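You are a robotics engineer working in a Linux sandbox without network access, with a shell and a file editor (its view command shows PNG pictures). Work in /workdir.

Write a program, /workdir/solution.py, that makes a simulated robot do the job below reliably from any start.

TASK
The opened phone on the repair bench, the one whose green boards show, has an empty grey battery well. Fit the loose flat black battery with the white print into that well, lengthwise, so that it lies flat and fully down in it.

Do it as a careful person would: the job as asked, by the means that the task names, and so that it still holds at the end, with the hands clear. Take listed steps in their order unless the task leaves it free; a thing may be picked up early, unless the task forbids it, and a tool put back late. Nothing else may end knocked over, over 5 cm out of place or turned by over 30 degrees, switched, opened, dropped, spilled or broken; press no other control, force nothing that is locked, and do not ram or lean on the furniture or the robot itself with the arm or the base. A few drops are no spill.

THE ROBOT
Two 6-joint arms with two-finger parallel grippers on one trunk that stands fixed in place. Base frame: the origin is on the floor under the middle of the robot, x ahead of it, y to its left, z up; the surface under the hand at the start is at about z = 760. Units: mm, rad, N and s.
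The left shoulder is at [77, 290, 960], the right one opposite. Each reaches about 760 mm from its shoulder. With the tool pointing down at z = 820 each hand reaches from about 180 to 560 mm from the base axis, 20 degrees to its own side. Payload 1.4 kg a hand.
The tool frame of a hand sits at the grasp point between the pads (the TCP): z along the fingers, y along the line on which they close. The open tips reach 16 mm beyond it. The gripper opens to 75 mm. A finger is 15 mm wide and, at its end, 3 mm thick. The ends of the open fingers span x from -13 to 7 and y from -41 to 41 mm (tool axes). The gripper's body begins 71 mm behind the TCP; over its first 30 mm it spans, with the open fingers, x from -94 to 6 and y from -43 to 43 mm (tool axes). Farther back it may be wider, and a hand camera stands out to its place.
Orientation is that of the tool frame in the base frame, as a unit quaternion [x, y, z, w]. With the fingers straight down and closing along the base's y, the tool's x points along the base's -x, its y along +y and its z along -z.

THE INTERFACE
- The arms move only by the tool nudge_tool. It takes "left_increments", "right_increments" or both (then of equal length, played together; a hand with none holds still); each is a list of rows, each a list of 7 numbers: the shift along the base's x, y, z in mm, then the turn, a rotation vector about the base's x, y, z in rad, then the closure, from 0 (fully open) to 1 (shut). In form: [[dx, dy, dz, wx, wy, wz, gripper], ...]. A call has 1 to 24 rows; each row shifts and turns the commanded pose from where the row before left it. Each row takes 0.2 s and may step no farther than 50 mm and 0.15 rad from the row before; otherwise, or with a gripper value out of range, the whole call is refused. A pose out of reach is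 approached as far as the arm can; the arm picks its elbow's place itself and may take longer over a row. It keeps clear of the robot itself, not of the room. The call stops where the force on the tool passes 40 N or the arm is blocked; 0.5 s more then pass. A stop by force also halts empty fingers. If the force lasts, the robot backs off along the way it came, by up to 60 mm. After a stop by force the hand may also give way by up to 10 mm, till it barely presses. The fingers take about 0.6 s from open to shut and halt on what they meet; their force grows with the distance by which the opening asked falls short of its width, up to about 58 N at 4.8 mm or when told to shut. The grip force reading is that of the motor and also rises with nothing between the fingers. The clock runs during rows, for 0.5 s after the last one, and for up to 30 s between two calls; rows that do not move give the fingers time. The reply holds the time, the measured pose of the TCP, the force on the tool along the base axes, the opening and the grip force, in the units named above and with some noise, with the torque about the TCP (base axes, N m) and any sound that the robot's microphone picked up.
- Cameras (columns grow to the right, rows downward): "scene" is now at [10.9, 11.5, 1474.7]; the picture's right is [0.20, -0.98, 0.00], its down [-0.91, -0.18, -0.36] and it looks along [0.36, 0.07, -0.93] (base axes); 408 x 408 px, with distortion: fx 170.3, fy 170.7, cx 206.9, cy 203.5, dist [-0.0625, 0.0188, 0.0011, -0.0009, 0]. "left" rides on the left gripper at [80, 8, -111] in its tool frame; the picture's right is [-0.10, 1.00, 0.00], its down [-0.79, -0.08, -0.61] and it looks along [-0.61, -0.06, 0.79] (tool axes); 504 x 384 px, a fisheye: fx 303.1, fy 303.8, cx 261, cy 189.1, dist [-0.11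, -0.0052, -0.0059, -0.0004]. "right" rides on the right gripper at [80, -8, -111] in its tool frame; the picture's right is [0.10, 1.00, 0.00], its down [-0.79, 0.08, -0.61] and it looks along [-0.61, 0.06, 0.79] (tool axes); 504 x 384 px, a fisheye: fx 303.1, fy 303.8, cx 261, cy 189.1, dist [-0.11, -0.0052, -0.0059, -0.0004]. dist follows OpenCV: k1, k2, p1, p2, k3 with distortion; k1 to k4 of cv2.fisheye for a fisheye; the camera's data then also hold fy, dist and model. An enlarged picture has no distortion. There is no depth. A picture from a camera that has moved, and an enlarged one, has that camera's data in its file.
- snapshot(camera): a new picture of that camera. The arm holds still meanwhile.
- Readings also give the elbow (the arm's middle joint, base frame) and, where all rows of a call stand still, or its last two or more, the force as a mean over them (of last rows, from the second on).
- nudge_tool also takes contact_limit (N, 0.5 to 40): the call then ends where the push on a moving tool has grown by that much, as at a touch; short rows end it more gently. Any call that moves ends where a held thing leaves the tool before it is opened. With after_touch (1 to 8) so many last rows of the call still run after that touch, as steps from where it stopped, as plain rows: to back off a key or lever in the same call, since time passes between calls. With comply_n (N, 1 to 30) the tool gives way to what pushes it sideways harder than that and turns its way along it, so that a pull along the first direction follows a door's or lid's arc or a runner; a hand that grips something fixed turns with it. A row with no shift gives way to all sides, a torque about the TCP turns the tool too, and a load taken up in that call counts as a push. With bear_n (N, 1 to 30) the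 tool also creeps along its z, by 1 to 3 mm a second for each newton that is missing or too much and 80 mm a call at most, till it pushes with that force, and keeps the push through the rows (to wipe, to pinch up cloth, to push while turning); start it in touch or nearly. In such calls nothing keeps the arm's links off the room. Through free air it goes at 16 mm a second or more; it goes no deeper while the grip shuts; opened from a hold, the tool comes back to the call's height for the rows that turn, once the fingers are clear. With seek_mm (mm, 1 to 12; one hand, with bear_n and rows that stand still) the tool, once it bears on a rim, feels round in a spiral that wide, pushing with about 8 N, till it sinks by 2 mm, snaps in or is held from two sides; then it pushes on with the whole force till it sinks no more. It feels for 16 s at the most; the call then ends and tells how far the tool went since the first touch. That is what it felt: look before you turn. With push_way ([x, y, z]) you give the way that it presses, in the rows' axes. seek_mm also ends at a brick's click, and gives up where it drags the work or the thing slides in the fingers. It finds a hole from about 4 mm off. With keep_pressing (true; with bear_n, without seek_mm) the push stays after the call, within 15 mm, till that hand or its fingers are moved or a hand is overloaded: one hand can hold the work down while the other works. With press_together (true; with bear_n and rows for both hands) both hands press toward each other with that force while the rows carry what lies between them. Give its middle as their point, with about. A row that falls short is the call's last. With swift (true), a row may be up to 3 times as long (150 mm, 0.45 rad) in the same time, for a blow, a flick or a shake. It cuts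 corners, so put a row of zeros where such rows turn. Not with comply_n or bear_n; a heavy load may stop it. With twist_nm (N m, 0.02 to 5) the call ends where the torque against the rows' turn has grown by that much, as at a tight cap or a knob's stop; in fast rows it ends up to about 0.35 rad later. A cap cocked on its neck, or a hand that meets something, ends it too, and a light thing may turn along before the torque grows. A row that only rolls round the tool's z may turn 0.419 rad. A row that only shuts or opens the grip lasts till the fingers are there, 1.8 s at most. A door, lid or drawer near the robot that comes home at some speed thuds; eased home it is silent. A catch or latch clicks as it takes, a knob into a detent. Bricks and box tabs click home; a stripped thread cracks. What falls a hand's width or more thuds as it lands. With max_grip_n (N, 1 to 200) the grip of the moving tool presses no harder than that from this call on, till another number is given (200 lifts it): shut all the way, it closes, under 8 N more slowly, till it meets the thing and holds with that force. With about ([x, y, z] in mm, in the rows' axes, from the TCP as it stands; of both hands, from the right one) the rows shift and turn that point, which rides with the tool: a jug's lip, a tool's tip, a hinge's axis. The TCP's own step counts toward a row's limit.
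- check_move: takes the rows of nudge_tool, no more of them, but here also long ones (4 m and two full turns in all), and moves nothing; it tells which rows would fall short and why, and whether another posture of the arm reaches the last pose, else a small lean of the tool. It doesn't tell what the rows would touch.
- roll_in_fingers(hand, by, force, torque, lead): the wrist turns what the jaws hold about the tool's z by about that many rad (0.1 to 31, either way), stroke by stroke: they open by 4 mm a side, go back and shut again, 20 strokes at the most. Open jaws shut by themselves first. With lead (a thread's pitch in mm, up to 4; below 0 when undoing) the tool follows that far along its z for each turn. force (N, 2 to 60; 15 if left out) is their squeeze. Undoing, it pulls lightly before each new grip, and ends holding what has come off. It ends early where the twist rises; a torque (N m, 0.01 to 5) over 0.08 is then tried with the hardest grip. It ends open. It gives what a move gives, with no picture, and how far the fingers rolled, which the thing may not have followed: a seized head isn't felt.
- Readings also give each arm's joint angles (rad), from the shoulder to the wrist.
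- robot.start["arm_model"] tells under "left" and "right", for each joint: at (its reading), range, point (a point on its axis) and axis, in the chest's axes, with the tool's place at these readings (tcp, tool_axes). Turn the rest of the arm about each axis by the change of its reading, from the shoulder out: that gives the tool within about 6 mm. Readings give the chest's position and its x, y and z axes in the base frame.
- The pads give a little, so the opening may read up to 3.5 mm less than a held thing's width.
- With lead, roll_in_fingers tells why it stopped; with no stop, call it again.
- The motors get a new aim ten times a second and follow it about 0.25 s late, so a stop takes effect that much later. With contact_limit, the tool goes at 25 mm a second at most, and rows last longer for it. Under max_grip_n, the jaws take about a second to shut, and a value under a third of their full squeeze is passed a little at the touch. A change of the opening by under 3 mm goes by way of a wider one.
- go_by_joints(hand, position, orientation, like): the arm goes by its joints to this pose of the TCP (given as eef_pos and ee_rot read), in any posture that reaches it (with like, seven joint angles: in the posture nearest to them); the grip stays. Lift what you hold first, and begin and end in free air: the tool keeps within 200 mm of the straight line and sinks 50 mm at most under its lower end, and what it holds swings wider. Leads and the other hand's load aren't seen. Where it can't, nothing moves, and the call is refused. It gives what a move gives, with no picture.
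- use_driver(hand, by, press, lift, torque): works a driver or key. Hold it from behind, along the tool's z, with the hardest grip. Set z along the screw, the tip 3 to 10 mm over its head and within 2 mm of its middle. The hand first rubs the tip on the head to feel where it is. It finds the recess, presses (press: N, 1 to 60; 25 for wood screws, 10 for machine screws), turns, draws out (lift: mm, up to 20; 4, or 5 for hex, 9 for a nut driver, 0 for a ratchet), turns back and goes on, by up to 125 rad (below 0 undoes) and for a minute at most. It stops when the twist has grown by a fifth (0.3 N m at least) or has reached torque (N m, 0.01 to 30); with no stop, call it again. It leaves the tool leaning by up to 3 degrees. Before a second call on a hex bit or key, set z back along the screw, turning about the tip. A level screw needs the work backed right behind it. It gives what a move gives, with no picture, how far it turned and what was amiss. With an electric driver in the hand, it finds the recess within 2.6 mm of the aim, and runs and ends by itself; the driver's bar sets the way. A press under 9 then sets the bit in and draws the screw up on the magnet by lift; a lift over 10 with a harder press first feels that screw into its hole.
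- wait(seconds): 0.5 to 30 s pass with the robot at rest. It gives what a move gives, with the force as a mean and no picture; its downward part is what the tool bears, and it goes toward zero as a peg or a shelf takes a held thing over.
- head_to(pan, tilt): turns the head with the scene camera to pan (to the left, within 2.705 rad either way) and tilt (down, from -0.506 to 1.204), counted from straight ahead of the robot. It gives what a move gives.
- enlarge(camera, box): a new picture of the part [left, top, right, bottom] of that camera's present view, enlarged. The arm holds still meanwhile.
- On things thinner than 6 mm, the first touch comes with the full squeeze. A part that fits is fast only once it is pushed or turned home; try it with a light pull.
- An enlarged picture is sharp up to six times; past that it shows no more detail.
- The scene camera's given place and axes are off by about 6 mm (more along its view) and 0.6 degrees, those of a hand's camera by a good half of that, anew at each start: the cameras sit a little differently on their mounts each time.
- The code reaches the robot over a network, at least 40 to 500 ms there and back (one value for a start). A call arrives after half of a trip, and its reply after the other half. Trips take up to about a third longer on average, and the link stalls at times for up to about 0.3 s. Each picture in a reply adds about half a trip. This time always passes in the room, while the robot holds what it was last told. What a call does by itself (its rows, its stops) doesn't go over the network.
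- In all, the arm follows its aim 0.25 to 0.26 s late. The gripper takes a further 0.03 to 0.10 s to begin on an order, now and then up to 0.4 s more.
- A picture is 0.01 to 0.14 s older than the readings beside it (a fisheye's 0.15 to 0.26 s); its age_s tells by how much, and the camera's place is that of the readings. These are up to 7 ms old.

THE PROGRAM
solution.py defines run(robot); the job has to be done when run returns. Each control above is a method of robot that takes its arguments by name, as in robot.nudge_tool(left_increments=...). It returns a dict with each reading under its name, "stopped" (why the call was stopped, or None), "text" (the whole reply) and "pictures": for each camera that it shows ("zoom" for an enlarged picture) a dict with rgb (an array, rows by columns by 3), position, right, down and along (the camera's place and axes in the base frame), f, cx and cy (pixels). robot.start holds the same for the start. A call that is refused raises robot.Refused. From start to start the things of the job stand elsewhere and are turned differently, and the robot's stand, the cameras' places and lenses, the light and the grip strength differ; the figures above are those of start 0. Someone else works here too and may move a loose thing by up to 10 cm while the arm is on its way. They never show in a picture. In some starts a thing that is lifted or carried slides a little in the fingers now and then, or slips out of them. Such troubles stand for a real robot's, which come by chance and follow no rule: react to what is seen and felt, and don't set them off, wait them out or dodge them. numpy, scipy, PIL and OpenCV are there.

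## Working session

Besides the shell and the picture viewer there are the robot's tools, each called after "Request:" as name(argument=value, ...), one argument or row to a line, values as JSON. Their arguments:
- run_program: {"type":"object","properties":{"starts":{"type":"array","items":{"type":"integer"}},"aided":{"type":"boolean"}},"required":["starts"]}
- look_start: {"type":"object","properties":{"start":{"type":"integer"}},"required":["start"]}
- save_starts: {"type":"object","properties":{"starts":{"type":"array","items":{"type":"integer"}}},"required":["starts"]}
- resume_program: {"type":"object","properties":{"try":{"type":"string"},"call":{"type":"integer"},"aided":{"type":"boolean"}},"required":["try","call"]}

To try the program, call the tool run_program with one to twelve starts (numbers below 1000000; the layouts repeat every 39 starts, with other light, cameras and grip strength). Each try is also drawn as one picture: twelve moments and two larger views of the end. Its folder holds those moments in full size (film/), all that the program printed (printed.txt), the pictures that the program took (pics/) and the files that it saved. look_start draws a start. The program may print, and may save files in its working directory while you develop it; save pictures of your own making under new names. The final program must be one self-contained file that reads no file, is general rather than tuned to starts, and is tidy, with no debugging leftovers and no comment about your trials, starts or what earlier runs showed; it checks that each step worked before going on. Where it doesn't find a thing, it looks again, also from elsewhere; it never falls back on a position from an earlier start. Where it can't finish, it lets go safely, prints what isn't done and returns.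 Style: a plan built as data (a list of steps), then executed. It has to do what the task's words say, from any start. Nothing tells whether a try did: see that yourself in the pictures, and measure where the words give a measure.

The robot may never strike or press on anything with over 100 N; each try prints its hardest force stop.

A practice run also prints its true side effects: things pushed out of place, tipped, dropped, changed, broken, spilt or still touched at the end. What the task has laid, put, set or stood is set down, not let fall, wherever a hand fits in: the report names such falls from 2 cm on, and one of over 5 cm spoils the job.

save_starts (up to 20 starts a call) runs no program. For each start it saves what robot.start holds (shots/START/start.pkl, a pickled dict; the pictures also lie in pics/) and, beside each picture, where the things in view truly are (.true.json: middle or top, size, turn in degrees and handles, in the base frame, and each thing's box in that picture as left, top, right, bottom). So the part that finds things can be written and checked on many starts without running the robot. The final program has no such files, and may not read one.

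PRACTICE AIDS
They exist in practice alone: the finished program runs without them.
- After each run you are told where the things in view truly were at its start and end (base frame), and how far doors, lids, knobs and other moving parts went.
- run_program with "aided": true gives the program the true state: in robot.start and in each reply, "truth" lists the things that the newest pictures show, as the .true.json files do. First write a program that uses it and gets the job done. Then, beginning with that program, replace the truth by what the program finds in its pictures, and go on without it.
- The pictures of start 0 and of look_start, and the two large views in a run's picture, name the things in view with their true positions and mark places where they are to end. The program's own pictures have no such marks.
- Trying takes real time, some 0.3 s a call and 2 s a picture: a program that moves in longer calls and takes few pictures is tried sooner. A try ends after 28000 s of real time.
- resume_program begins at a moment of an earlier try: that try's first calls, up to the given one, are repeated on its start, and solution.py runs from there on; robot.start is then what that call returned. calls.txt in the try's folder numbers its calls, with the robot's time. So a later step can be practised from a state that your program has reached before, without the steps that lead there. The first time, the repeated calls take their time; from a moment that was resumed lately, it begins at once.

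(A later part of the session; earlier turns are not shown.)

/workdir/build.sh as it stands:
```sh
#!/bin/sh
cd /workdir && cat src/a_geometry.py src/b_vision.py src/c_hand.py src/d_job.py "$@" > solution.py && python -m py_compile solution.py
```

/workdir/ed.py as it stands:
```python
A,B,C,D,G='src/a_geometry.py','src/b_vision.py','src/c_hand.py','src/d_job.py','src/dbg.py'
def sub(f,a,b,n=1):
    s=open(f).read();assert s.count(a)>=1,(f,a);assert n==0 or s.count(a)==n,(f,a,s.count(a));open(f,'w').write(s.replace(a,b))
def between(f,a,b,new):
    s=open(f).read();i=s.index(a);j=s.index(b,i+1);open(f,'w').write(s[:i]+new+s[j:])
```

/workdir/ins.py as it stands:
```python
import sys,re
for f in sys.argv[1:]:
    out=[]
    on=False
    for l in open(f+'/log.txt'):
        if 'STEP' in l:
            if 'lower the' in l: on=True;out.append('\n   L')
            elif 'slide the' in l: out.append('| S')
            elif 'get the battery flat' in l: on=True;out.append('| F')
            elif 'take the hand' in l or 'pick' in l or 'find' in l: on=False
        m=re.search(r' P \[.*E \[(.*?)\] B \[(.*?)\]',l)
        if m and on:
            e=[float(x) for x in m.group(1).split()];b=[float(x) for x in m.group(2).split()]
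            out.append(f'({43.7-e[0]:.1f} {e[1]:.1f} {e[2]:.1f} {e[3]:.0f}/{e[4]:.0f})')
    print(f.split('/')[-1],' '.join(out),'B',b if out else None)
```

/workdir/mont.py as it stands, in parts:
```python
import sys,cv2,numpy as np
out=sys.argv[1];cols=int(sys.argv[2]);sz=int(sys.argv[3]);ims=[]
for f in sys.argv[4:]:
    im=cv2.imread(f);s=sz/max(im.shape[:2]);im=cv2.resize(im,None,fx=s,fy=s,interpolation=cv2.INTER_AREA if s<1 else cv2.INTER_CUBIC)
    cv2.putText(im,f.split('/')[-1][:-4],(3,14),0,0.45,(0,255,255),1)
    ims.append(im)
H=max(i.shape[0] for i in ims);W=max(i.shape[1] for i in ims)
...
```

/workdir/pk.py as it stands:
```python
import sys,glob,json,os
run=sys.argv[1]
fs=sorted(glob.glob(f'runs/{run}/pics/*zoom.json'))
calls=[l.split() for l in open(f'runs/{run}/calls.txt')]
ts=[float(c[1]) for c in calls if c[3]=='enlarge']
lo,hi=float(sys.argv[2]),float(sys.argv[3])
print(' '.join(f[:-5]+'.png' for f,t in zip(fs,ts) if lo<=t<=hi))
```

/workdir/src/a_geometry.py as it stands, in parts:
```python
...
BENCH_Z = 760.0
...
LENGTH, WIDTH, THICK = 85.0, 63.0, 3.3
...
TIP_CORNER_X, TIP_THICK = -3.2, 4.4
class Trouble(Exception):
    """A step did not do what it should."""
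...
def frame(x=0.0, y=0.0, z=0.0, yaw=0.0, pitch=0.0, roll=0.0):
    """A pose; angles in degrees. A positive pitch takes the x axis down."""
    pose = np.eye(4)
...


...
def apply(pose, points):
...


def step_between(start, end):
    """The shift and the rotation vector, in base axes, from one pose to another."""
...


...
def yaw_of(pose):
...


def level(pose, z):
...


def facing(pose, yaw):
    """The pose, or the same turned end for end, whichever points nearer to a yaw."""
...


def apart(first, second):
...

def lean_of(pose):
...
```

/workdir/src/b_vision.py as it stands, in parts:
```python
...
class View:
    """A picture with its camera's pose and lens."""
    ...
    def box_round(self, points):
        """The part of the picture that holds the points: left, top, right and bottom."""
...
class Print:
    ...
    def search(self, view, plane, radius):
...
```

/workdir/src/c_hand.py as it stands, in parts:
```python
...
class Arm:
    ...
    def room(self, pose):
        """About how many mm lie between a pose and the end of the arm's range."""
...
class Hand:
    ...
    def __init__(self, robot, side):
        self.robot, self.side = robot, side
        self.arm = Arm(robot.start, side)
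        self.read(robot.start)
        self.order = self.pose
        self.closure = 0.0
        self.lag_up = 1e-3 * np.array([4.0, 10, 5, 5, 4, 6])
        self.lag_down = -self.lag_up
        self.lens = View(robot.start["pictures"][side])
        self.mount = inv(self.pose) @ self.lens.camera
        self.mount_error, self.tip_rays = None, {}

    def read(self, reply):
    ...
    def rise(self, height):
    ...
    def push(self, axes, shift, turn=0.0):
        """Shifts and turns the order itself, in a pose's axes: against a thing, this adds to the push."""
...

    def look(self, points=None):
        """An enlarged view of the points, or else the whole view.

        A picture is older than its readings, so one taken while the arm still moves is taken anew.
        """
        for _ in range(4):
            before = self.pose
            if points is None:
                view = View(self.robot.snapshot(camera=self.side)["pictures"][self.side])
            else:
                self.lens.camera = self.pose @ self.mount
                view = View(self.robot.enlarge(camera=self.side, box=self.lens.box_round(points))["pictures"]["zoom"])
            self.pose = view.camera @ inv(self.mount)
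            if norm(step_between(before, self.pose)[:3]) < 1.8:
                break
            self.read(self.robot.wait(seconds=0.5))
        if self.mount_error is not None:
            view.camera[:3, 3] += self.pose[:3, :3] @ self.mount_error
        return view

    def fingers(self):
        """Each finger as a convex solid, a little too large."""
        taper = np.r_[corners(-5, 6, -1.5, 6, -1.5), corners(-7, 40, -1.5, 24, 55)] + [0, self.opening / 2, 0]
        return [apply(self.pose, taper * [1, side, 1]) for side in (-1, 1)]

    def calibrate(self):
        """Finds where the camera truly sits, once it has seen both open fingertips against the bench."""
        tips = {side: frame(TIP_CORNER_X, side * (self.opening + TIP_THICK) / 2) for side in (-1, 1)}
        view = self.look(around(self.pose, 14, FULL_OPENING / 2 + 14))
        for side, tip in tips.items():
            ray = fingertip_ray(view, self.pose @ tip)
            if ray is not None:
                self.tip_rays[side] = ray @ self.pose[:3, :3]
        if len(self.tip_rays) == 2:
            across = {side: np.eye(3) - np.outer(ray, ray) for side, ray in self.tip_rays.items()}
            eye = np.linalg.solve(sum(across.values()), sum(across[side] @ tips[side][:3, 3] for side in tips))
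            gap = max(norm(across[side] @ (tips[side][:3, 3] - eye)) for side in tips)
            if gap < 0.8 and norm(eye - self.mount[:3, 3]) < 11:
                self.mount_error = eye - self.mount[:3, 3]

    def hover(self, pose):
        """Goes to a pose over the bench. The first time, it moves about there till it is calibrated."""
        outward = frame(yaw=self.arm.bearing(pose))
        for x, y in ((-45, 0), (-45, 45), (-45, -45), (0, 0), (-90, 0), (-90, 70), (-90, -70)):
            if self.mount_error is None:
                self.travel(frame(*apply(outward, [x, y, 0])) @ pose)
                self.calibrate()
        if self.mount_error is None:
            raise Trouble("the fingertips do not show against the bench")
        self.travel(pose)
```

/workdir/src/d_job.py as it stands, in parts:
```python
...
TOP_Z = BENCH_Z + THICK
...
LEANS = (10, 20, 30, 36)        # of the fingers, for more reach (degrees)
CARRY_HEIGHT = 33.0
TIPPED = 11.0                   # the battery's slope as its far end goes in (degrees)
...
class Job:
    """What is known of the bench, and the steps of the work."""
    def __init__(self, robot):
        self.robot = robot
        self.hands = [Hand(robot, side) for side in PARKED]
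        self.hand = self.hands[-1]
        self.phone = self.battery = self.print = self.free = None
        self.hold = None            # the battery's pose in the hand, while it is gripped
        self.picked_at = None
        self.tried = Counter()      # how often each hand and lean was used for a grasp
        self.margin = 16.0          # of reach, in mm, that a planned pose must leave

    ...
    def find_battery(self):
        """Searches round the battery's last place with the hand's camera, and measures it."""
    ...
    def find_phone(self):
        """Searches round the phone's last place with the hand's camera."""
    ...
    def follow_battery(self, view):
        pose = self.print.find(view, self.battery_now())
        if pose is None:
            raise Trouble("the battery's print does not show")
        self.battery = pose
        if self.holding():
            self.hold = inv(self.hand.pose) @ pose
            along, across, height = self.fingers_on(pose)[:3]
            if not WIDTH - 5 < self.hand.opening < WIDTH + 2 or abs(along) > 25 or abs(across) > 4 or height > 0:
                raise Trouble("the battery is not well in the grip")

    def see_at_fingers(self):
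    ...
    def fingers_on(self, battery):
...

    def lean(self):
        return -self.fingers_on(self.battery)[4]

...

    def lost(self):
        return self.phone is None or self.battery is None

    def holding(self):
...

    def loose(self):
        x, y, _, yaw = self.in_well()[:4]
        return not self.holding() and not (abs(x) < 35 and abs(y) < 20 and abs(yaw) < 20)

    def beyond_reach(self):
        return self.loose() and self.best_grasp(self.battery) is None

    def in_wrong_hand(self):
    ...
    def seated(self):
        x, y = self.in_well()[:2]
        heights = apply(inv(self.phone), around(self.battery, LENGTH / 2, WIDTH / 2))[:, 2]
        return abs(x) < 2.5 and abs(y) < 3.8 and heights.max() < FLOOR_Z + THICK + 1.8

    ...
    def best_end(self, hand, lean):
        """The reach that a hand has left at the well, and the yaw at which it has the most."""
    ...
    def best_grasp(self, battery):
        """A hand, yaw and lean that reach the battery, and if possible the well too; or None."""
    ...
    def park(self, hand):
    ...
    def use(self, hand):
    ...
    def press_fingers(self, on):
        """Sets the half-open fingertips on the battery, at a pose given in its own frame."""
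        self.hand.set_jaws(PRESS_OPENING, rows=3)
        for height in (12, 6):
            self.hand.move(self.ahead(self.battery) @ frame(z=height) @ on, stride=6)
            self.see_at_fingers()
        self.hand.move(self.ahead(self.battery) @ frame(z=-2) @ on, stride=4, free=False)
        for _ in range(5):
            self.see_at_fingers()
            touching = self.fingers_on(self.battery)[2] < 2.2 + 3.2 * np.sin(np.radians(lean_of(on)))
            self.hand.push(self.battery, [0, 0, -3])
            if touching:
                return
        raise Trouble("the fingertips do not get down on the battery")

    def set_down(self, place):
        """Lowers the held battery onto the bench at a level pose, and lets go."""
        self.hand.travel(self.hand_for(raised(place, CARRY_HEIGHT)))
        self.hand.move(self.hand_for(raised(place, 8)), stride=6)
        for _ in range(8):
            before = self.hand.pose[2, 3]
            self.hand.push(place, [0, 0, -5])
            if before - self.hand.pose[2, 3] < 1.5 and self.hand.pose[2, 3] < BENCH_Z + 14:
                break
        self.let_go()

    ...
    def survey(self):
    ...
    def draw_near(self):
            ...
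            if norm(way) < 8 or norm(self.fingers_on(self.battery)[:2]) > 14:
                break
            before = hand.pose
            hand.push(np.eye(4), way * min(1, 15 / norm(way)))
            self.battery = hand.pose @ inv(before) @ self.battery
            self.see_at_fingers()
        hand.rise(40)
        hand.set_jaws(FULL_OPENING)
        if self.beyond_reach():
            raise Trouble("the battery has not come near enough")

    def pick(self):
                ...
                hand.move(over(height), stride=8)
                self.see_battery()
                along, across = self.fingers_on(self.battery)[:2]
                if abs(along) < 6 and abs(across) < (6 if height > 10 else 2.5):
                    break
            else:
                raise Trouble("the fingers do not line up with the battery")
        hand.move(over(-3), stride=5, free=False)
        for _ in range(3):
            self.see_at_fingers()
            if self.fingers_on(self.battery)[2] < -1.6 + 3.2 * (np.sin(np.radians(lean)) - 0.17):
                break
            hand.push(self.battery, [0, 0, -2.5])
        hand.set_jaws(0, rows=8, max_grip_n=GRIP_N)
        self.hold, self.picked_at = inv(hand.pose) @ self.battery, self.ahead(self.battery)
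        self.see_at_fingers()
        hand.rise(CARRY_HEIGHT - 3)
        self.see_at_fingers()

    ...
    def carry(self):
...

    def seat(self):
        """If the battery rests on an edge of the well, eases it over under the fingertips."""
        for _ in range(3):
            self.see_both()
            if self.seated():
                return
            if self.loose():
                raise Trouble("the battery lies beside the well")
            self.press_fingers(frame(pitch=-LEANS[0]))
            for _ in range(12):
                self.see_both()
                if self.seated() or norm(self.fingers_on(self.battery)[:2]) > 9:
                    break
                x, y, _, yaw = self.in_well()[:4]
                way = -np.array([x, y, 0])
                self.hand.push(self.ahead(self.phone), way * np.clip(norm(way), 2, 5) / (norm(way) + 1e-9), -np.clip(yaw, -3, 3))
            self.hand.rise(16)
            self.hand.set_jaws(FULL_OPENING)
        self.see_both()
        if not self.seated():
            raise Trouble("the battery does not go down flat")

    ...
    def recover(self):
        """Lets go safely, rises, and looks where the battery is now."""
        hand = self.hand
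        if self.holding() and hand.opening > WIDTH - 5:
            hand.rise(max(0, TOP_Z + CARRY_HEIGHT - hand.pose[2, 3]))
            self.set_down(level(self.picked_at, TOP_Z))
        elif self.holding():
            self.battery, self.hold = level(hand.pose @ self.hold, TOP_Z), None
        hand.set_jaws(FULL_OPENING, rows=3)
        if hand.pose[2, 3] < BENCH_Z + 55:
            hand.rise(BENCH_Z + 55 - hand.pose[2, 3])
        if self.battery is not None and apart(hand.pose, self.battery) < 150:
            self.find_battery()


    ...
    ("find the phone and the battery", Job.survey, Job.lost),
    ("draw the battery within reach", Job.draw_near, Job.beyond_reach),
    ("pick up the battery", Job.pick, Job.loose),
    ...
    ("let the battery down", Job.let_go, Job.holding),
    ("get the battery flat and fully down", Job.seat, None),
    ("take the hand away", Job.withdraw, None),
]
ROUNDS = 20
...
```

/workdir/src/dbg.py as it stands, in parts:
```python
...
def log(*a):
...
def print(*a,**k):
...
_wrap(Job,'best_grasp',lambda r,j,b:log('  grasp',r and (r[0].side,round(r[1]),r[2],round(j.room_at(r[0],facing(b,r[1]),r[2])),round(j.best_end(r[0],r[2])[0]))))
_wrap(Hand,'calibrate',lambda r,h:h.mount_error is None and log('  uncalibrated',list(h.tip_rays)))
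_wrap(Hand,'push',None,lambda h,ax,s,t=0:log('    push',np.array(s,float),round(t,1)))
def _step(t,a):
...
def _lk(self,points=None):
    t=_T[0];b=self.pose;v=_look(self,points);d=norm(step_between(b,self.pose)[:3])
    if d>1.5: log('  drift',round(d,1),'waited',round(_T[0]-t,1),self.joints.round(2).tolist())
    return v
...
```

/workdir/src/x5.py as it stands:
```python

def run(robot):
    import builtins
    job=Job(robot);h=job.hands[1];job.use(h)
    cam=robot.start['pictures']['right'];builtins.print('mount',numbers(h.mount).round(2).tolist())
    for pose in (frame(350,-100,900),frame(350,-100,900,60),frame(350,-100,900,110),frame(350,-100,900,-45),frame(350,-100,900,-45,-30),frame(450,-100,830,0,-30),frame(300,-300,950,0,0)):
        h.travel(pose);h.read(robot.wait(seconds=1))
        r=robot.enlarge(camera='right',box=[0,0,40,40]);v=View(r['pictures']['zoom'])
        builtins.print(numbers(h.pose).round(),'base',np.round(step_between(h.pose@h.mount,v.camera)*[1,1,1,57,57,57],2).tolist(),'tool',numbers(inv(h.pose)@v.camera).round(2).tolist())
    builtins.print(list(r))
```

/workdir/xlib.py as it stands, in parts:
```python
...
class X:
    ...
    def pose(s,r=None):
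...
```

```bash
cd /workdir && python - <<'E'
from ed import *
between(C,'    def look(','    def fingers(','''    def settle(self):
        """A picture is older than its readings, so the arm has to be at rest for it."""
        for _ in range(6):
            before = self.pose
            self.read(self.robot.wait(seconds=0.5))
            if norm(step_between(before, self.pose)[:3]) < 1.0:
                return

    def look(self, points=None):
        """An enlarged view of the points, or else the whole view."""
        self.settle()
        self.lens.camera = self.pose @ self.mount
        if points is None:
            view = View(self.robot.snapshot(camera=self.side)["pictures"][self.side])
        else:
            view = View(self.robot.enlarge(camera=self.side, box=self.lens.box_round(points))["pictures"]["zoom"])
        view.camera = self.lens.camera
        return view

''')
sub(C,'self.mount_error, self.tip_rays = None, {}','self.calibrated, self.tip_rays = False, {}')
sub(C,'self.mount_error = eye - self.mount[:3, 3]','self.mount[:3, 3], self.calibrated = eye, True')
sub(C,'if self.mount_error is None:','if not self.calibrated:',2)
sub(G,'h.mount_error is None and','not h.calibrated and')
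sub(G,'if d>1.5','if d>1.0')
E
./build.sh src/dbg.py src/drop.py; grep -n mount_error src/[abcd]_*.py
```

```text
(no output)
```

Request:
run_program(
  starts=[11,17,20,22,23,26],
  aided=true,
)

```text
start 11: the program ran to its end; ended at 189 s after 148 calls; force stops 0; side effects: none; picture: runs/019_start11/film.png
truly, at the start (base frame, mm): fitted battery middle [484.0, -52.0, 762.0], turned 118.0 degrees; phone battery well top [409.0, 101.0, 762.0], turned 135.0 degrees; opened phone middle [417.0, 92.0, 763.0], turned 135.0 degrees; flux tin lid middle [378.0, 350.0, 776.0], turned 135.0 degrees; steel parts dish middle [516.0, 198.0, 768.0], turned 135.0 degrees; flux tin middle [378.0, 350.0, 768.0], turned 135.0 degrees; nylon spudger middle [465.0, 351.0, 762.0], turned 137.0 degrees; straight tweezers leg middle [572.0, 243.0, 764.0], turned to -0.0 degrees (shut 0.0, open 2.0); straight tweezers middle [564.0, 252.0, 761.0], turned 133.0 degrees; SIM card tray middle [544.0, 331.0, 764.0], turned 136.0 degrees; yellow screen cloth middle [618.0, 105.0, 761.0]; opening pick middle [484.0, 399.0, 763.0], turned -175.0 degrees; SIM card tray middle [567.0, 342.0, 764.0], turned 138.0 degrees; speaker module middle [429.0, 450.0, 765.0], turned 125.0 degrees; glass dish middle [283.0, 481.0, 775.0], turned 135.0 degrees; opening pick middle [531.0, 402.0, 763.0], turned 135.0 degrees
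truly, at the end (base frame, mm): fitted battery middle [409.0, 103.0, 764.0], turned 135.0 degrees; phone battery well top [409.0, 101.0, 762.0], turned 135.0 degrees; glass dish middle [283.0, 481.0, 775.0], turned 135.0 degrees; flux tin lid middle [378.0, 350.0, 776.0], turned 135.0 degrees; flux tin middle [378.0, 350.0, 768.0], turned 135.0 degrees; battery tester middle [194.0, 548.0, 767.0], turned 135.0 degrees; suction cup middle [385.0, 523.0, 781.0], turned 165.0 degrees; speaker module middle [429.0, 450.0, 765.0], turned 125.0 degrees; nylon spudger middle [465.0, 351.0, 762.0], turned 137.0 degrees; camera module middle [457.0, 466.0, 765.0], turned 155.0 degrees; opening pick middle [484.0, 399.0, 763.0], turned -175.0 degrees; opening pick middle [531.0, 402.0, 763.0], turned 135.0 degrees; green bottle cap middle [528.0, 458.0, 766.0], turned 135.0 degrees; solder reel middle [71.0, 608.0, 772.0], turned 135.0 degrees; SIM card tray middle [544.0, 331.0, 764.0], turned 136.0 degrees; dark parts pot middle [404.0, 647.0, 778.0], turned 135.0 degrees
truly, parts that move: straight tweezers leg turns from 0 (shut) to 2 (open) degrees: -0 at the start, -0 to -0 on the way, -0 at the end
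36s Could not pick up the battery: the battery is not well in the grip.
78s Could not pick up the battery: stopped in row 5 (left hand): the held thing left the tool.
189s Done: the battery lies flat in the well.

start 17: the program ran to its end; ended at 187 s after 112 calls; force stops 0; side effects: none; picture: runs/019_start17/film.png
truly, at the start (base frame, mm): fitted battery middle [487.0, -69.0, 762.0], turned 71.0 degrees; phone battery well top [338.0, 101.0, 762.0], turned 135.0 degrees; opened phone middle [346.0, 92.0, 763.0], turned 135.0 degrees; steel parts dish middle [445.0, 198.0, 768.0], turned 135.0 degrees; straight tweezers leg middle [501.0, 243.0, 764.0], turned to -0.0 degrees (shut 0.0, open 2.0); straight tweezers middle [494.0, 252.0, 761.0], turned 133.0 degrees; flux tin lid middle [308.0, 350.0, 776.0], turned 135.0 degrees; flux tin middle [308.0, 350.0, 768.0], turned 135.0 degrees; nylon spudger middle [394.0, 351.0, 762.0], turned 137.0 degrees; yellow screen cloth middle [547.0, 105.0, 761.0]; SIM card tray middle [474.0, 331.0, 764.0], turned 136.0 degrees; SIM card tray middle [496.0, 342.0, 764.0], turned 138.0 degrees; opening pick middle [414.0, 399.0, 763.0], turned -175.0 degrees; SIM card tray middle [516.0, 357.0, 764.0], turned 124.0 degrees; opening pick middle [460.0, 402.0, 763.0], turned 135.0 degrees; aerial wire middle [563.0, 358.0, 764.0]
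truly, at the end (base frame, mm): fitted battery middle [338.0, 102.0, 764.0], turned -45.0 degrees; phone battery well top [338.0, 101.0, 762.0], turned 135.0 degrees; flux tin lid middle [308.0, 350.0, 776.0], turned 135.0 degrees; flux tin middle [308.0, 350.0, 768.0], turned 135.0 degrees; glass dish middle [212.0, 481.0, 775.0], turned 135.0 degrees; speaker module middle [359.0, 450.0, 765.0], turned 125.0 degrees; nylon spudger middle [394.0, 351.0, 762.0], turned 137.0 degrees; suction cup middle [315.0, 523.0, 781.0], turned 165.0 degrees; camera module middle [386.0, 466.0, 765.0], turned 155.0 degrees; opening pick middle [414.0, 399.0, 763.0], turned -175.0 degrees; opening pick middle [460.0, 402.0, 763.0], turned 135.0 degrees; green bottle cap middle [457.0, 458.0, 766.0], turned 135.0 degrees; battery tester middle [124.0, 548.0, 767.0], turned 135.0 degrees; SIM card tray middle [474.0, 331.0, 764.0], turned 136.0 degrees; peg jaw middle [492.0, 436.0, 767.0], turned to -0.0 degrees (shut 0.0, open 24.0); green clamp peg middle [492.0, 441.0, 767.0], turned 177.0 degrees
truly, parts that move: straight tweezers leg turns from 0 (shut) to 2 (open) degrees: -0 at the start, -0 to -0 on the way, -0 at the end; peg jaw turns from 0 (shut) to 24 (open) degrees: -0 at the start, -0 to -0 on the way, -0 at the end
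55s Could not pick up the battery: stopped in row 5 (right hand): the held thing left the tool.
187s Done: the battery lies flat in the well.

start 20: the program ran to its end; ended at 225 s after 165 calls; force stops 0; side effects: none; picture: runs/019_start20/film.png
truly, at the start (base frame, mm): fitted battery middle [432.0, -127.0, 762.0], turned 60.0 degrees; phone battery well top [409.0, 101.0, 762.0], turned 135.0 degrees; opened phone middle [417.0, 92.0, 763.0], turned 135.0 degrees; flux tin lid middle [378.0, 350.0, 776.0], turned 135.0 degrees; steel parts dish middle [516.0, 198.0, 768.0], turned 135.0 degrees; flux tin middle [378.0, 350.0, 768.0], turned 135.0 degrees; nylon spudger middle [465.0, 351.0, 762.0], turned 137.0 degrees; straight tweezers leg middle [572.0, 243.0, 764.0], turned to -0.0 degrees (shut 0.0, open 2.0); inner cover middle [629.0, -219.0, 761.0], turned 135.0 degrees; straight tweezers middle [564.0, 252.0, 761.0], turned 133.0 degrees; SIM card tray middle [544.0, 331.0, 764.0], turned 136.0 degrees; yellow screen cloth middle [618.0, 105.0, 761.0]; opening pick middle [484.0, 399.0, 763.0], turned -175.0 degrees; SIM card tray middle [567.0, 342.0, 764.0], turned 138.0 degrees; speaker module middle [429.0, 450.0, 765.0], turned 125.0 degrees; glass dish middle [283.0, 481.0, 775.0], turned 135.0 degrees
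truly, at the end (base frame, mm): fitted battery middle [409.0, 100.0, 764.0], turned -46.0 degrees; phone battery well top [409.0, 100.0, 762.0], turned 135.0 degrees; glass dish middle [283.0, 481.0, 775.0], turned 135.0 degrees; flux tin lid middle [378.0, 350.0, 776.0], turned 135.0 degrees; flux tin middle [378.0, 350.0, 768.0], turned 135.0 degrees; battery tester middle [194.0, 548.0, 767.0], turned 135.0 degrees; speaker module middle [429.0, 450.0, 765.0], turned 125.0 degrees; suction cup middle [385.0, 523.0, 781.0], turned 165.0 degrees; nylon spudger middle [465.0, 351.0, 762.0], turned 137.0 degrees; battery test button middle [197.0, 594.0, 775.0], slid to -0.0 (shut 0.0, open 2.0); camera module middle [457.0, 466.0, 765.0], turned 155.0 degrees; opening pick middle [484.0, 399.0, 763.0], turned -175.0 degrees; opening pick middle [531.0, 402.0, 763.0], turned 135.0 degrees; green bottle cap middle [528.0, 458.0, 766.0], turned 135.0 degrees; SIM card tray middle [544.0, 331.0, 764.0], turned 136.0 degrees; solder reel middle [71.0, 608.0, 772.0], turned 135.0 degrees
truly, parts that move: straight tweezers leg turns from 0 (shut) to 2 (open) degrees: -0 at the start, -0 to -0 on the way, -0 at the end; battery test button slides from 0 (shut) to 2 (open) mm: -0 at the start, -0 to -0 on the way, -0 at the end
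225s Done: the battery lies flat in the well.

start 22: the program ran to its end; ended at 155 s after 121 calls; force stops 0; side effects: none; picture: runs/019_start22/film.png
truly, at the start (base frame, mm): fitted battery middle [485.0, -54.0, 762.0], turned 144.0 degrees; phone battery well top [373.0, 65.0, 762.0], turned 135.0 degrees; opened phone middle [382.0, 57.0, 763.0], turned 135.0 degrees; flux tin lid middle [343.0, 315.0, 776.0], turned 135.0 degrees; flux tin middle [343.0, 315.0, 768.0], turned 135.0 degrees; steel parts dish middle [481.0, 163.0, 768.0], turned 135.0 degrees; nylon spudger middle [429.0, 316.0, 762.0], turned 137.0 degrees; straight tweezers leg middle [537.0, 208.0, 764.0], turned to -0.0 degrees (shut 0.0, open 2.0); straight tweezers middle [529.0, 216.0, 761.0], turned 133.0 degrees; SIM card tray middle [509.0, 296.0, 764.0], turned 136.0 degrees; opening pick middle [449.0, 363.0, 763.0], turned -175.0 degrees; speaker module middle [394.0, 415.0, 765.0], turned 125.0 degrees; SIM card tray middle [532.0, 307.0, 764.0], turned 138.0 degrees; opening pick middle [495.0, 367.0, 763.0], turned 135.0 degrees; glass dish middle [247.0, 445.0, 775.0], turned 135.0 degrees; camera module middle [421.0, 431.0, 765.0], turned 155.0 degrees
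truly, at the end (base frame, mm): fitted battery middle [373.0, 65.0, 764.0], turned 135.0 degrees; phone battery well top [373.0, 66.0, 762.0], turned 135.0 degrees; glass dish middle [247.0, 445.0, 775.0], turned 135.0 degrees; flux tin lid middle [343.0, 315.0, 776.0], turned 135.0 degrees; flux tin middle [343.0, 315.0, 768.0], turned 135.0 degrees; suction cup middle [350.0, 487.0, 781.0], turned 165.0 degrees; speaker module middle [394.0, 415.0, 765.0], turned 125.0 degrees; battery tester middle [159.0, 513.0, 767.0], turned 135.0 degrees; camera module middle [421.0, 431.0, 765.0], turned 155.0 degrees; nylon spudger middle [429.0, 316.0, 762.0], turned 137.0 degrees; opening pick middle [449.0, 363.0, 763.0], turned -175.0 degrees; opening pick middle [495.0, 367.0, 763.0], turned 135.0 degrees; green bottle cap middle [493.0, 423.0, 766.0], turned 135.0 degrees; dark parts pot middle [368.0, 612.0, 778.0], turned 135.0 degrees; white cleaning brush middle [447.0, 571.0, 770.0], turned -117.0 degrees; blue flux brush middle [414.0, 594.0, 766.0], turned 140.0 degrees
truly, parts that move: straight tweezers leg turns from 0 (shut) to 2 (open) degrees: -0 at the start, -0 to -0 on the way, -0 at the end; battery test button slides from 0 (shut) to 2 (open) mm: -0 at the start, -0 to -0 on the way, -0 at the end
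66s Could not get the battery flat and fully down: the battery lies beside the well.
154s Done: the battery lies flat in the well.

start 23: the program ran to its end; ended at 160 s after 121 calls; force stops 0; side effects: none; picture: runs/019_start23/film.png
truly, at the start (base frame, mm): fitted battery middle [481.0, -86.0, 762.0], turned 16.0 degrees; phone battery well top [373.0, 65.0, 762.0], turned 135.0 degrees; opened phone middle [382.0, 57.0, 763.0], turned 135.0 degrees; flux tin lid middle [343.0, 315.0, 776.0], turned 135.0 degrees; flux tin middle [343.0, 315.0, 768.0], turned 135.0 degrees; steel parts dish middle [481.0, 163.0, 768.0], turned 135.0 degrees; nylon spudger middle [429.0, 316.0, 762.0], turned 137.0 degrees; straight tweezers leg middle [537.0, 208.0, 764.0], turned to -0.0 degrees (shut 0.0, open 2.0); straight tweezers middle [529.0, 216.0, 761.0], turned 133.0 degrees; inner cover middle [594.0, -255.0, 761.0], turned 135.0 degrees; SIM card tray middle [509.0, 296.0, 764.0], turned 136.0 degrees; opening pick middle [449.0, 363.0, 763.0], turned -175.0 degrees; yellow screen cloth middle [582.0, 70.0, 761.0]; glass dish middle [247.0, 445.0, 775.0], turned 135.0 degrees; speaker module middle [394.0, 415.0, 765.0], turned 125.0 degrees; SIM card tray middle [532.0, 307.0, 764.0], turned 138.0 degrees
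truly, at the end (base frame, mm): fitted battery middle [378.0, 67.0, 764.0], turned -45.0 degrees; phone battery well top [376.0, 67.0, 762.0], turned 134.0 degrees; glass dish middle [247.0, 445.0, 775.0], turned 135.0 degrees; flux tin lid middle [343.0, 315.0, 776.0], turned 135.0 degrees; flux tin middle [343.0, 315.0, 768.0], turned 135.0 degrees; suction cup middle [350.0, 487.0, 781.0], turned 165.0 degrees; speaker module middle [394.0, 415.0, 765.0], turned 125.0 degrees; battery tester middle [159.0, 513.0, 767.0], turned 135.0 degrees; camera module middle [421.0, 431.0, 765.0], turned 155.0 degrees; nylon spudger middle [429.0, 316.0, 762.0], turned 137.0 degrees; opening pick middle [449.0, 363.0, 763.0], turned -175.0 degrees; opening pick middle [495.0, 367.0, 763.0], turned 135.0 degrees; green bottle cap middle [493.0, 423.0, 766.0], turned 135.0 degrees; dark parts pot middle [368.0, 612.0, 778.0], turned 135.0 degrees; white cleaning brush middle [447.0, 571.0, 770.0], turned -117.0 degrees; white opening pick middle [505.0, 459.0, 763.0], turned 147.0 degrees
truly, parts that move: straight tweezers leg turns from 0 (shut) to 2 (open) degrees: -0 at the start, -0 to -0 on the way, -0 at the end; battery test button slides from 0 (shut) to 2 (open) mm: -0 at the start, -0 to -0 on the way, -0 at the end
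63s Could not get the battery flat and fully down: the battery lies beside the well.
160s Done: the battery lies flat in the well.

start 26: the program ran to its end; ended at 104 s after 73 calls; force stops 0; side effects: none; picture: runs/019_start26/film.png
truly, at the start (base frame, mm): fitted battery middle [467.0, -100.0, 762.0], turned 25.0 degrees; phone battery well top [338.0, 101.0, 762.0], turned 135.0 degrees; opened phone middle [346.0, 92.0, 763.0], turned 135.0 degrees; steel parts dish middle [445.0, 198.0, 768.0], turned 135.0 degrees; inner cover middle [559.0, -219.0, 761.0], turned 135.0 degrees; straight tweezers leg middle [501.0, 243.0, 764.0], turned to -0.0 degrees (shut 0.0, open 2.0); yellow screen cloth middle [547.0, 105.0, 761.0]; flux tin lid middle [308.0, 350.0, 776.0], turned 135.0 degrees; straight tweezers middle [494.0, 252.0, 761.0], turned 133.0 degrees; flux tin middle [308.0, 350.0, 768.0], turned 135.0 degrees; nylon spudger middle [394.0, 351.0, 762.0], turned 137.0 degrees; SIM card tray middle [474.0, 331.0, 764.0], turned 136.0 degrees; SIM card tray middle [496.0, 342.0, 764.0], turned 138.0 degrees; opening pick middle [414.0, 399.0, 763.0], turned -175.0 degrees; cracked screen glass middle [636.0, -35.0, 769.0], turned -134.0 degrees; cracked phone middle [636.0, -35.0, 764.0], turned -134.0 degrees
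truly, at the end (base frame, mm): fitted battery middle [340.0, 102.0, 764.0], turned -46.0 degrees; phone battery well top [338.0, 101.0, 762.0], turned 135.0 degrees; flux tin lid middle [308.0, 350.0, 776.0], turned 135.0 degrees; flux tin middle [308.0, 350.0, 768.0], turned 135.0 degrees; glass dish middle [212.0, 481.0, 775.0], turned 135.0 degrees; speaker module middle [359.0, 450.0, 765.0], turned 125.0 degrees; suction cup middle [315.0, 523.0, 781.0], turned 165.0 degrees; nylon spudger middle [394.0, 351.0, 762.0], turned 137.0 degrees; camera module middle [386.0, 466.0, 765.0], turned 155.0 degrees; opening pick middle [414.0, 399.0, 763.0], turned -175.0 degrees; opening pick middle [460.0, 402.0, 763.0], turned 135.0 degrees; green bottle cap middle [457.0, 458.0, 766.0], turned 135.0 degrees; battery tester middle [124.0, 548.0, 767.0], turned 135.0 degrees; SIM card tray middle [474.0, 331.0, 764.0], turned 136.0 degrees; peg jaw middle [492.0, 436.0, 767.0], turned to -0.0 degrees (shut 0.0, open 24.0); white opening pick middle [470.0, 494.0, 763.0], turned 147.0 degrees
truly, parts that move: straight tweezers leg turns from 0 (shut) to 2 (open) degrees: -0 at the start, -0 to -0 on the way, -0 at the end; peg jaw turns from 0 (shut) to 24 (open) degrees: -0 at the start, -0 to -0 on the way, -0 at the end
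104s Done: the battery lies flat in the well.
```

```bash
cd /workdir && python ins.py runs/019_* | cut -c1-900; grep -c drift runs/019_*/log.txt | tr '\n' ' '; grep -h phonefit runs/019_*/log.txt | cut -c1-150; awk '$1>20 && $1<38' runs/019_start11/log.txt | cut -c1-170; python mont.py v/m.png 4 380 $(python pk.py 019_start11 27 37) $(python pk.py 019_start20 205 225 | cut -d' ' -f1,3)
```

```text
019_start11 
   L (-3.3 -4.6 8.4 0/1) (-6.8 -5.7 10.4 -0/-0) | F (-6.7 -5.6 6.1 -0/-0) (-6.7 -5.6 5.9 -0/-0) (-6.8 -5.6 5.9 -0/-0) (-6.8 -5.5 5.9 -0/-0) (-6.7 -5.4 6.2 -0/-0) (-6.1 -4.3 6.4 -0/-1) (-2.0 -0.3 5.4 0/-2) (-1.0 0.4 5.4 0/-2) (-0.3 0.9 5.3 0/-2) (1.9 1.7 1.7 1/-0) (2.0 1.7 1.8 0/-0) B [-0.8, 1.3, 5.1]
019_start17 
   L (3.7 -16.5 11.0 0/-0) (1.0 -16.1 10.7 0/-0) | F (0.7 -16.4 4.7 -0/0) (1.2 -16.2 4.7 -0/0) (1.4 -15.9 4.6 -0/0) (2.1 -10.4 4.4 0/0) (2.1 -7.4 4.3 0/0) (2.0 -3.4 4.1 1/0) (2.1 1.1 1.7 0/0) (2.0 1.2 1.6 0/0) B [-0.8, 0.8, 5.2]
019_start20 
   L (28.7 -0.1 10.4 -15/-0) (29.3 1.2 10.4 -15/0) | F (29.7 1.5 7.0 -15/0) (29.3 1.4 6.7 -15/0) (29.2 1.7 6.8 -15/0) (28.1 2.1 6.8 -14/0) (23.6 2.5 6.7 -11/0) (18.9 2.6 6.7 -8/0) (16.6 2.0 5.8 -7/0) (12.7 0.9 5.8 -7/0) (8.5 -0.6 5.7 -6/0) (3.6 -1.9 1.8 -3/3) (3.6 -1.9 1.8 -3/3) (3.4 -1.8 1.8 -3/3) (3.2 -1.5 1.8 -2/3) (2.9 -1.1 1.8 -2/3) (2.5 -0.9 1.8 -2/3) (2.2 -0.8 1.8 -2/3) (1.9 -0.7 1.9 -1/3) (0.8 -0.6 1.7 -0/0) (0.8 -0.7 1.7 -1/0) B [0.4, -0.3, 5.3]
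019_start22 
   L (-43.4 15.6 10.7 10/0) (-44.2 17.7 11.7 10/-0) | F (-44.2 17.5 6.6 10/0) 
   L (8.0 1.5 18.8 0/11) (3.4 0.8 10.5 0/11) (5.2 -0.6 2.0 0/10) | S (5.2 -0.7 2.0 0/10) (5.1 -0.8 2.0 0/11) (1.1 -0.3 2.0 -0/11) | F (0.7 -0.3 1.9 -0/0) B [0.5, -0.3, 5.5]
019_start23 
   L (4.5 23.0 8.4 -10/-0) (0.7 22.5 9.6 -10/0) | F (0.8 22.5 6.3 -10/1) 
   L (9.1 -0.7 20.7 0/11) (5.8 -0.6 11.6 -0/11) (7.6 0.6 1.8 -0/11) | S (7.6 0.7 1.8 -0/11) (7.5 0.7 1.8 0/11) (3.4 1.3 1.8 0/11) (0.8 1.7 1.8 0/11) | F (0.3 1.6 1.6 0/0) B [0.9, 1.5, 5.2]
019_start26 
   L (-2.6 -3.6 13.4 -4/-0) (-2.4 -4.4 10.0 -4/-0) | F (-2.2 -3.9 6.5 -4/-2) (-1.9 -1.7 5.5 -3/-2) (-1.5 -1.3 5.4 -2/-2) (0.6 1.4 1.8 -0/0) (0.6 1.5 1.8 -0/0) B [0.6, 1.8, 5.2]
runs/019_start11/log.txt:0 runs/019_start17/log.txt:0 runs/019_start20/log.txt:0 runs/019_start22/log.txt:0 runs/019_start23/log.txt:0 runs/019_start26/log.txt:0   20.1   search battery 130 0.99 [477.8 -59.1 118.5]
  22.1   B [478.3 -58.3 768.6 119.3   2.5   3.8] tips [-32.4  14.1  50.1  -2.6 -27.4   4.2] [1. 1. 1. 1.]
  25.5   B [478.3 -56.9 767.6 119.1   2.5   4. ] tips [ -0.7  -0.3  24.7   0.1 -29.9   0.5] [1. 1. 1. 1.]
  28.4   B [478.9 -55.4 767.4 119.1   2.4   4. ] tips [ -0.9  -2.1   1.9   0.2 -29.6  -0.1] [1. 1. 1. 1.]
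  31.8   b [480.7 -53.6 767.1 119.3   2.4   4. ] tips [ -1.2  -2.4  -0.7   0.2 -29.5  -0.2] open 75.0 F [-0.5  0.5  3.7]
  36.5 PRINT Could not pick up the battery: the battery is not well in the grip.
  36.5 RECOVER
```

View /workdir/v/m.png

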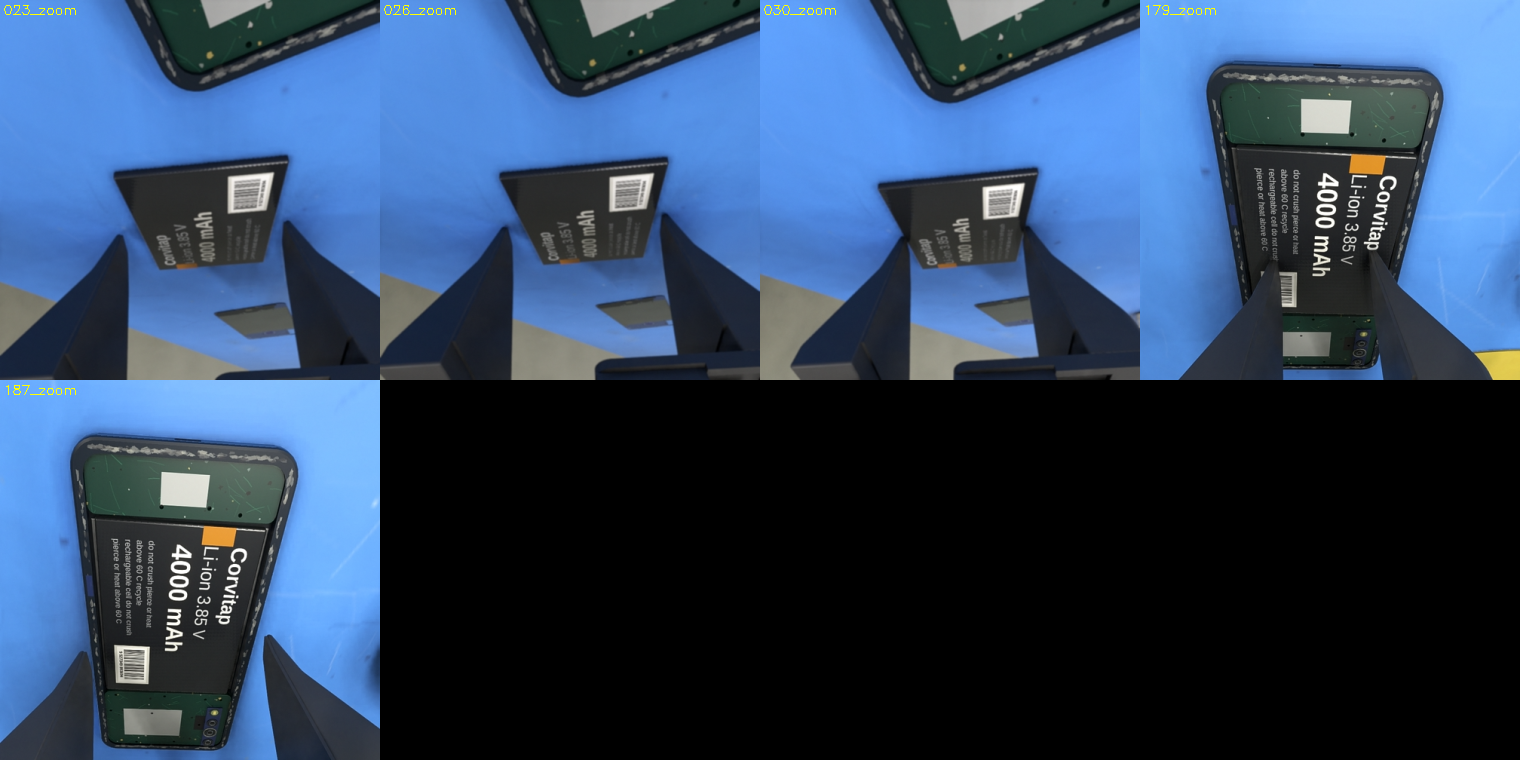

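```bash
cd /workdir && python - <<'E'
import re,glob,numpy as np
out=[]
for f in sorted(glob.glob('runs/01[679]_*/log.txt')):
    L=[l for l in open(f) if '  P [' in l][-2:]
    for l in L:
        m=re.search(r'E \[(.*?)\] B \[(.*?)\]',l);e=[float(x) for x in m.group(1).split()];b=[float(x) for x in m.group(2).split()]
        out.append((b[2]+42.5*abs(e[4])/57.3+31.5*abs(e[5])/57.3,*b,e[3]))
out=np.array(out);print(np.sort(out[:,0]).round(1));print(out.min(0),out.max(0))
E
```

```text
[5.1 5.2 5.2 5.3 5.3 5.3 5.3 5.4 5.4 5.4 5.4 5.4 5.4 5.4 5.5 5.5 5.5 5.5
 5.5 5.5 5.5 5.5 5.5 5.5 5.5 5.5 5.5 5.6 5.6 5.6 5.6 5.6 5.6 5.6 5.7 5.7
 5.7 5.8 5.8 5.9]
[ 5.08411867 -1.2        -1.6         4.9        -0.6       ] [5.85165794 1.3        2.3        5.5        1.        ]
```

```bash
cd /workdir && python - <<'E'
from ed import *
sub(D,'''    def lean(self):''','''    def tips_height(self):
        """Of the fingertips' lowest corners over the battery's face."""
        return apply(inv(self.battery) @ self.hand.pose, [(TIP_CORNER_X, 0, 0), (-TIP_CORNER_X, 0, 0)])[:, 2].min()

    def lean(self):''')
sub(D,'''            along, across, height = self.fingers_on(pose)[:3]
            if not WIDTH - 5 < self.hand.opening < WIDTH + 2 or abs(along) > 25 or abs(across) > 4 or height > 0:
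''','''            along, across = self.fingers_on(pose)[:2]
            if not self.jaws_full() or abs(along) > 25 or abs(across) > 4 or self.tips_height() > -0.3:
''')
sub(D,'''    def loose(self):''','''    def jaws_full(self):
        return WIDTH - 5 < self.hand.opening < WIDTH + 2

    def loose(self):''')
sub(D,'abs(x) < 35 and abs(y) < 20','abs(x) < 50 and abs(y) < 20')
sub(D,'''    def beyond_reach(self):
        return self.loose() and self.best_grasp(self.battery) is None
''','''    def hard_to_grip(self):
        return self.loose() and (self.hemmed_in or self.best_grasp(self.battery) is None)

    def hand_away(self):
        return apart(self.hand.pose, self.phone) > 70
''')
sub(D,'''        if self.beyond_reach():
''','''        self.hemmed_in = False
        if self.hard_to_grip():
''')
sub(D,'("draw the battery within reach", Job.draw_near, Job.beyond_reach)','("slide the battery to where it can be gripped", Job.draw_near, Job.hard_to_grip)')
sub(D,'FLOOR_Z + THICK + 1.8','FLOOR_Z + THICK + 1.2')
sub(D,'touching = self.fingers_on(self.battery)[2] < 2.2 + 3.2 * np.sin(np.radians(lean_of(on)))','touching = self.tips_height() < 2.2')
sub(D,'''        for _ in range(3):
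            self.see_at_fingers()
            if self.fingers_on(self.battery)[2] < -1.6 + 3.2 * (np.sin(np.radians(lean)) - 0.17):
                break
            hand.push(self.battery, [0, 0, -2.5])
''','''        for _ in range(4):
            self.see_at_fingers()
            height = self.tips_height()
            if height < -2.1:
                break
            hand.push(self.battery, [0, 0, -2.5])
        if height > -0.8:
            self.hemmed_in = abs(self.fingers_on(self.battery)[1]) < 5
            raise Trouble("the fingers do not get down beside the battery")
''')
sub(D,'''        self.picked_at = None
''','''        self.picked_at = None
        self.hemmed_in = False      # something beside the battery keeps the fingers up
''')
sub(D,'''    def seat(self):''','''    def return_to_well(self):
        (_, yaw), hand = max(((self.best_end(hand, LEANS[1]), hand) for hand in self.hands), key=lambda pair: pair[0])
        self.use(hand)
        hand.hover(facing(level(self.phone, BENCH_Z + 50), yaw) @ frame(pitch=-LEANS[0]))
        self.find_battery()
        self.find_phone()

    def seat(self):''')
sub(D,'''    ("get the battery flat''','''    ("bring a hand over the well", Job.return_to_well, Job.hand_away),
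    ("get the battery flat''')
sub(D,'''        if self.holding() and hand.opening > WIDTH - 5:
            hand.rise(max(0, TOP_Z + CARRY_HEIGHT - hand.pose[2, 3]))
            self.set_down(level(self.picked_at, TOP_Z))''','''        if self.holding() and self.jaws_full():
            hand.rise(max(0, TOP_Z + CARRY_HEIGHT - hand.pose[2, 3]))
            self.set_down(self.picked_at)''')
sub(D,'"""Lowers the held battery onto the bench at a level pose, and lets go."""','"""Lowers the held battery at a pose till it bears, and lets go."""')
sub(D,'self.hand.pose[2, 3] < BENCH_Z + 14:','self.hand.pose[2, 3] < place[2, 3] + 11:')
s=open(D).read();i=s.index('def run(robot)')
open(D,'w').write(s[:i]+'''def attempt(robot, task, action):
    """Runs an action; if it fails, says why and gives False."""
    try:
        action()
        return True
    except (Trouble, robot.Refused, ValueError, cv2.error) as trouble:
        print(f"Could not {task}: {trouble}.")
        return False


def run(robot):
    job = Job(robot)
    for _ in range(ROUNDS):
        for task, action, needed in PLAN:
            if not attempt(robot, task, lambda: needed(job) and action(job)):
                break
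        else:
            print("Done: the battery lies flat in the well.")
            return
        any(attempt(robot, "let go and look again", job.recover) for _ in range(3))
    attempt(robot, "take the hand away", lambda: job.park(job.hand))
    print(f"Not done: could not {task}.")
''')
sub(D,'Job.seat, None)','Job.seat, Job.always)')
sub(D,'Job.withdraw, None)','Job.withdraw, Job.always)')
sub(D,'''    def lost(self):''','''    def always(self):
        return True

    def lost(self):''')
E
cat > src/fake.py <<'E'

# development only: a wrong idea of the phone's place, the other end of the well, a lost battery, a drag
def _case(j):
    b=[t for t in j.robot.start['truth'] if t['name']=='fitted battery'][0]['centre']
    return min([(440,-106,'moved'),(465,-107,'flip'),(441,-105,'lost'),(473,-46,'hemmed'),(518,-104,'moved2'),(511,-126,'flip')],key=lambda k:np.hypot(k[0]-b[0],k[1]-b[1]))[2]
_once=set()
def _carry(j):
    if _case(j).startswith('moved') and 'm' not in _once:
        _once.add('m');j.phone=j.phone@(frame(60,-70,0,25) if _case(j)=='moved' else frame(-75,40,0,-30))
    Job.carry(j)
def _seat(j):
    if _case(j)=='lost' and 'l' not in _once:
        _once.add('l');j.battery=None;j.phone=None;raise Trouble('pretend')
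    Job.seat(j)
def _survey(j):
    Job.survey(j)
    if _case(j)=='hemmed' and 'h' not in _once: _once.add('h');j.hemmed_in=True
_be=Job.best_end
def _best_end(self,hand,lean):
    if _case(self)!='flip': return _be(self,hand,lean)
    well=level(self.phone,BENCH_Z)
    return min(hand.arm.room(well @ frame(z=12, pitch=TIPPED - lean)),hand.arm.room(well @ frame(z=CARRY_HEIGHT, pitch=-lean))), yaw_of(well)
Job.best_end=_best_end
PLAN=[(t,_step(t,_carry) if 'carry' in t else _step(t,_seat) if 'flat' in t else _step(t,_survey) if 'find' in t else a,n) for t,a,n in PLAN]
E
./build.sh src/dbg.py src/fake.py
```

```text
(no output)
```

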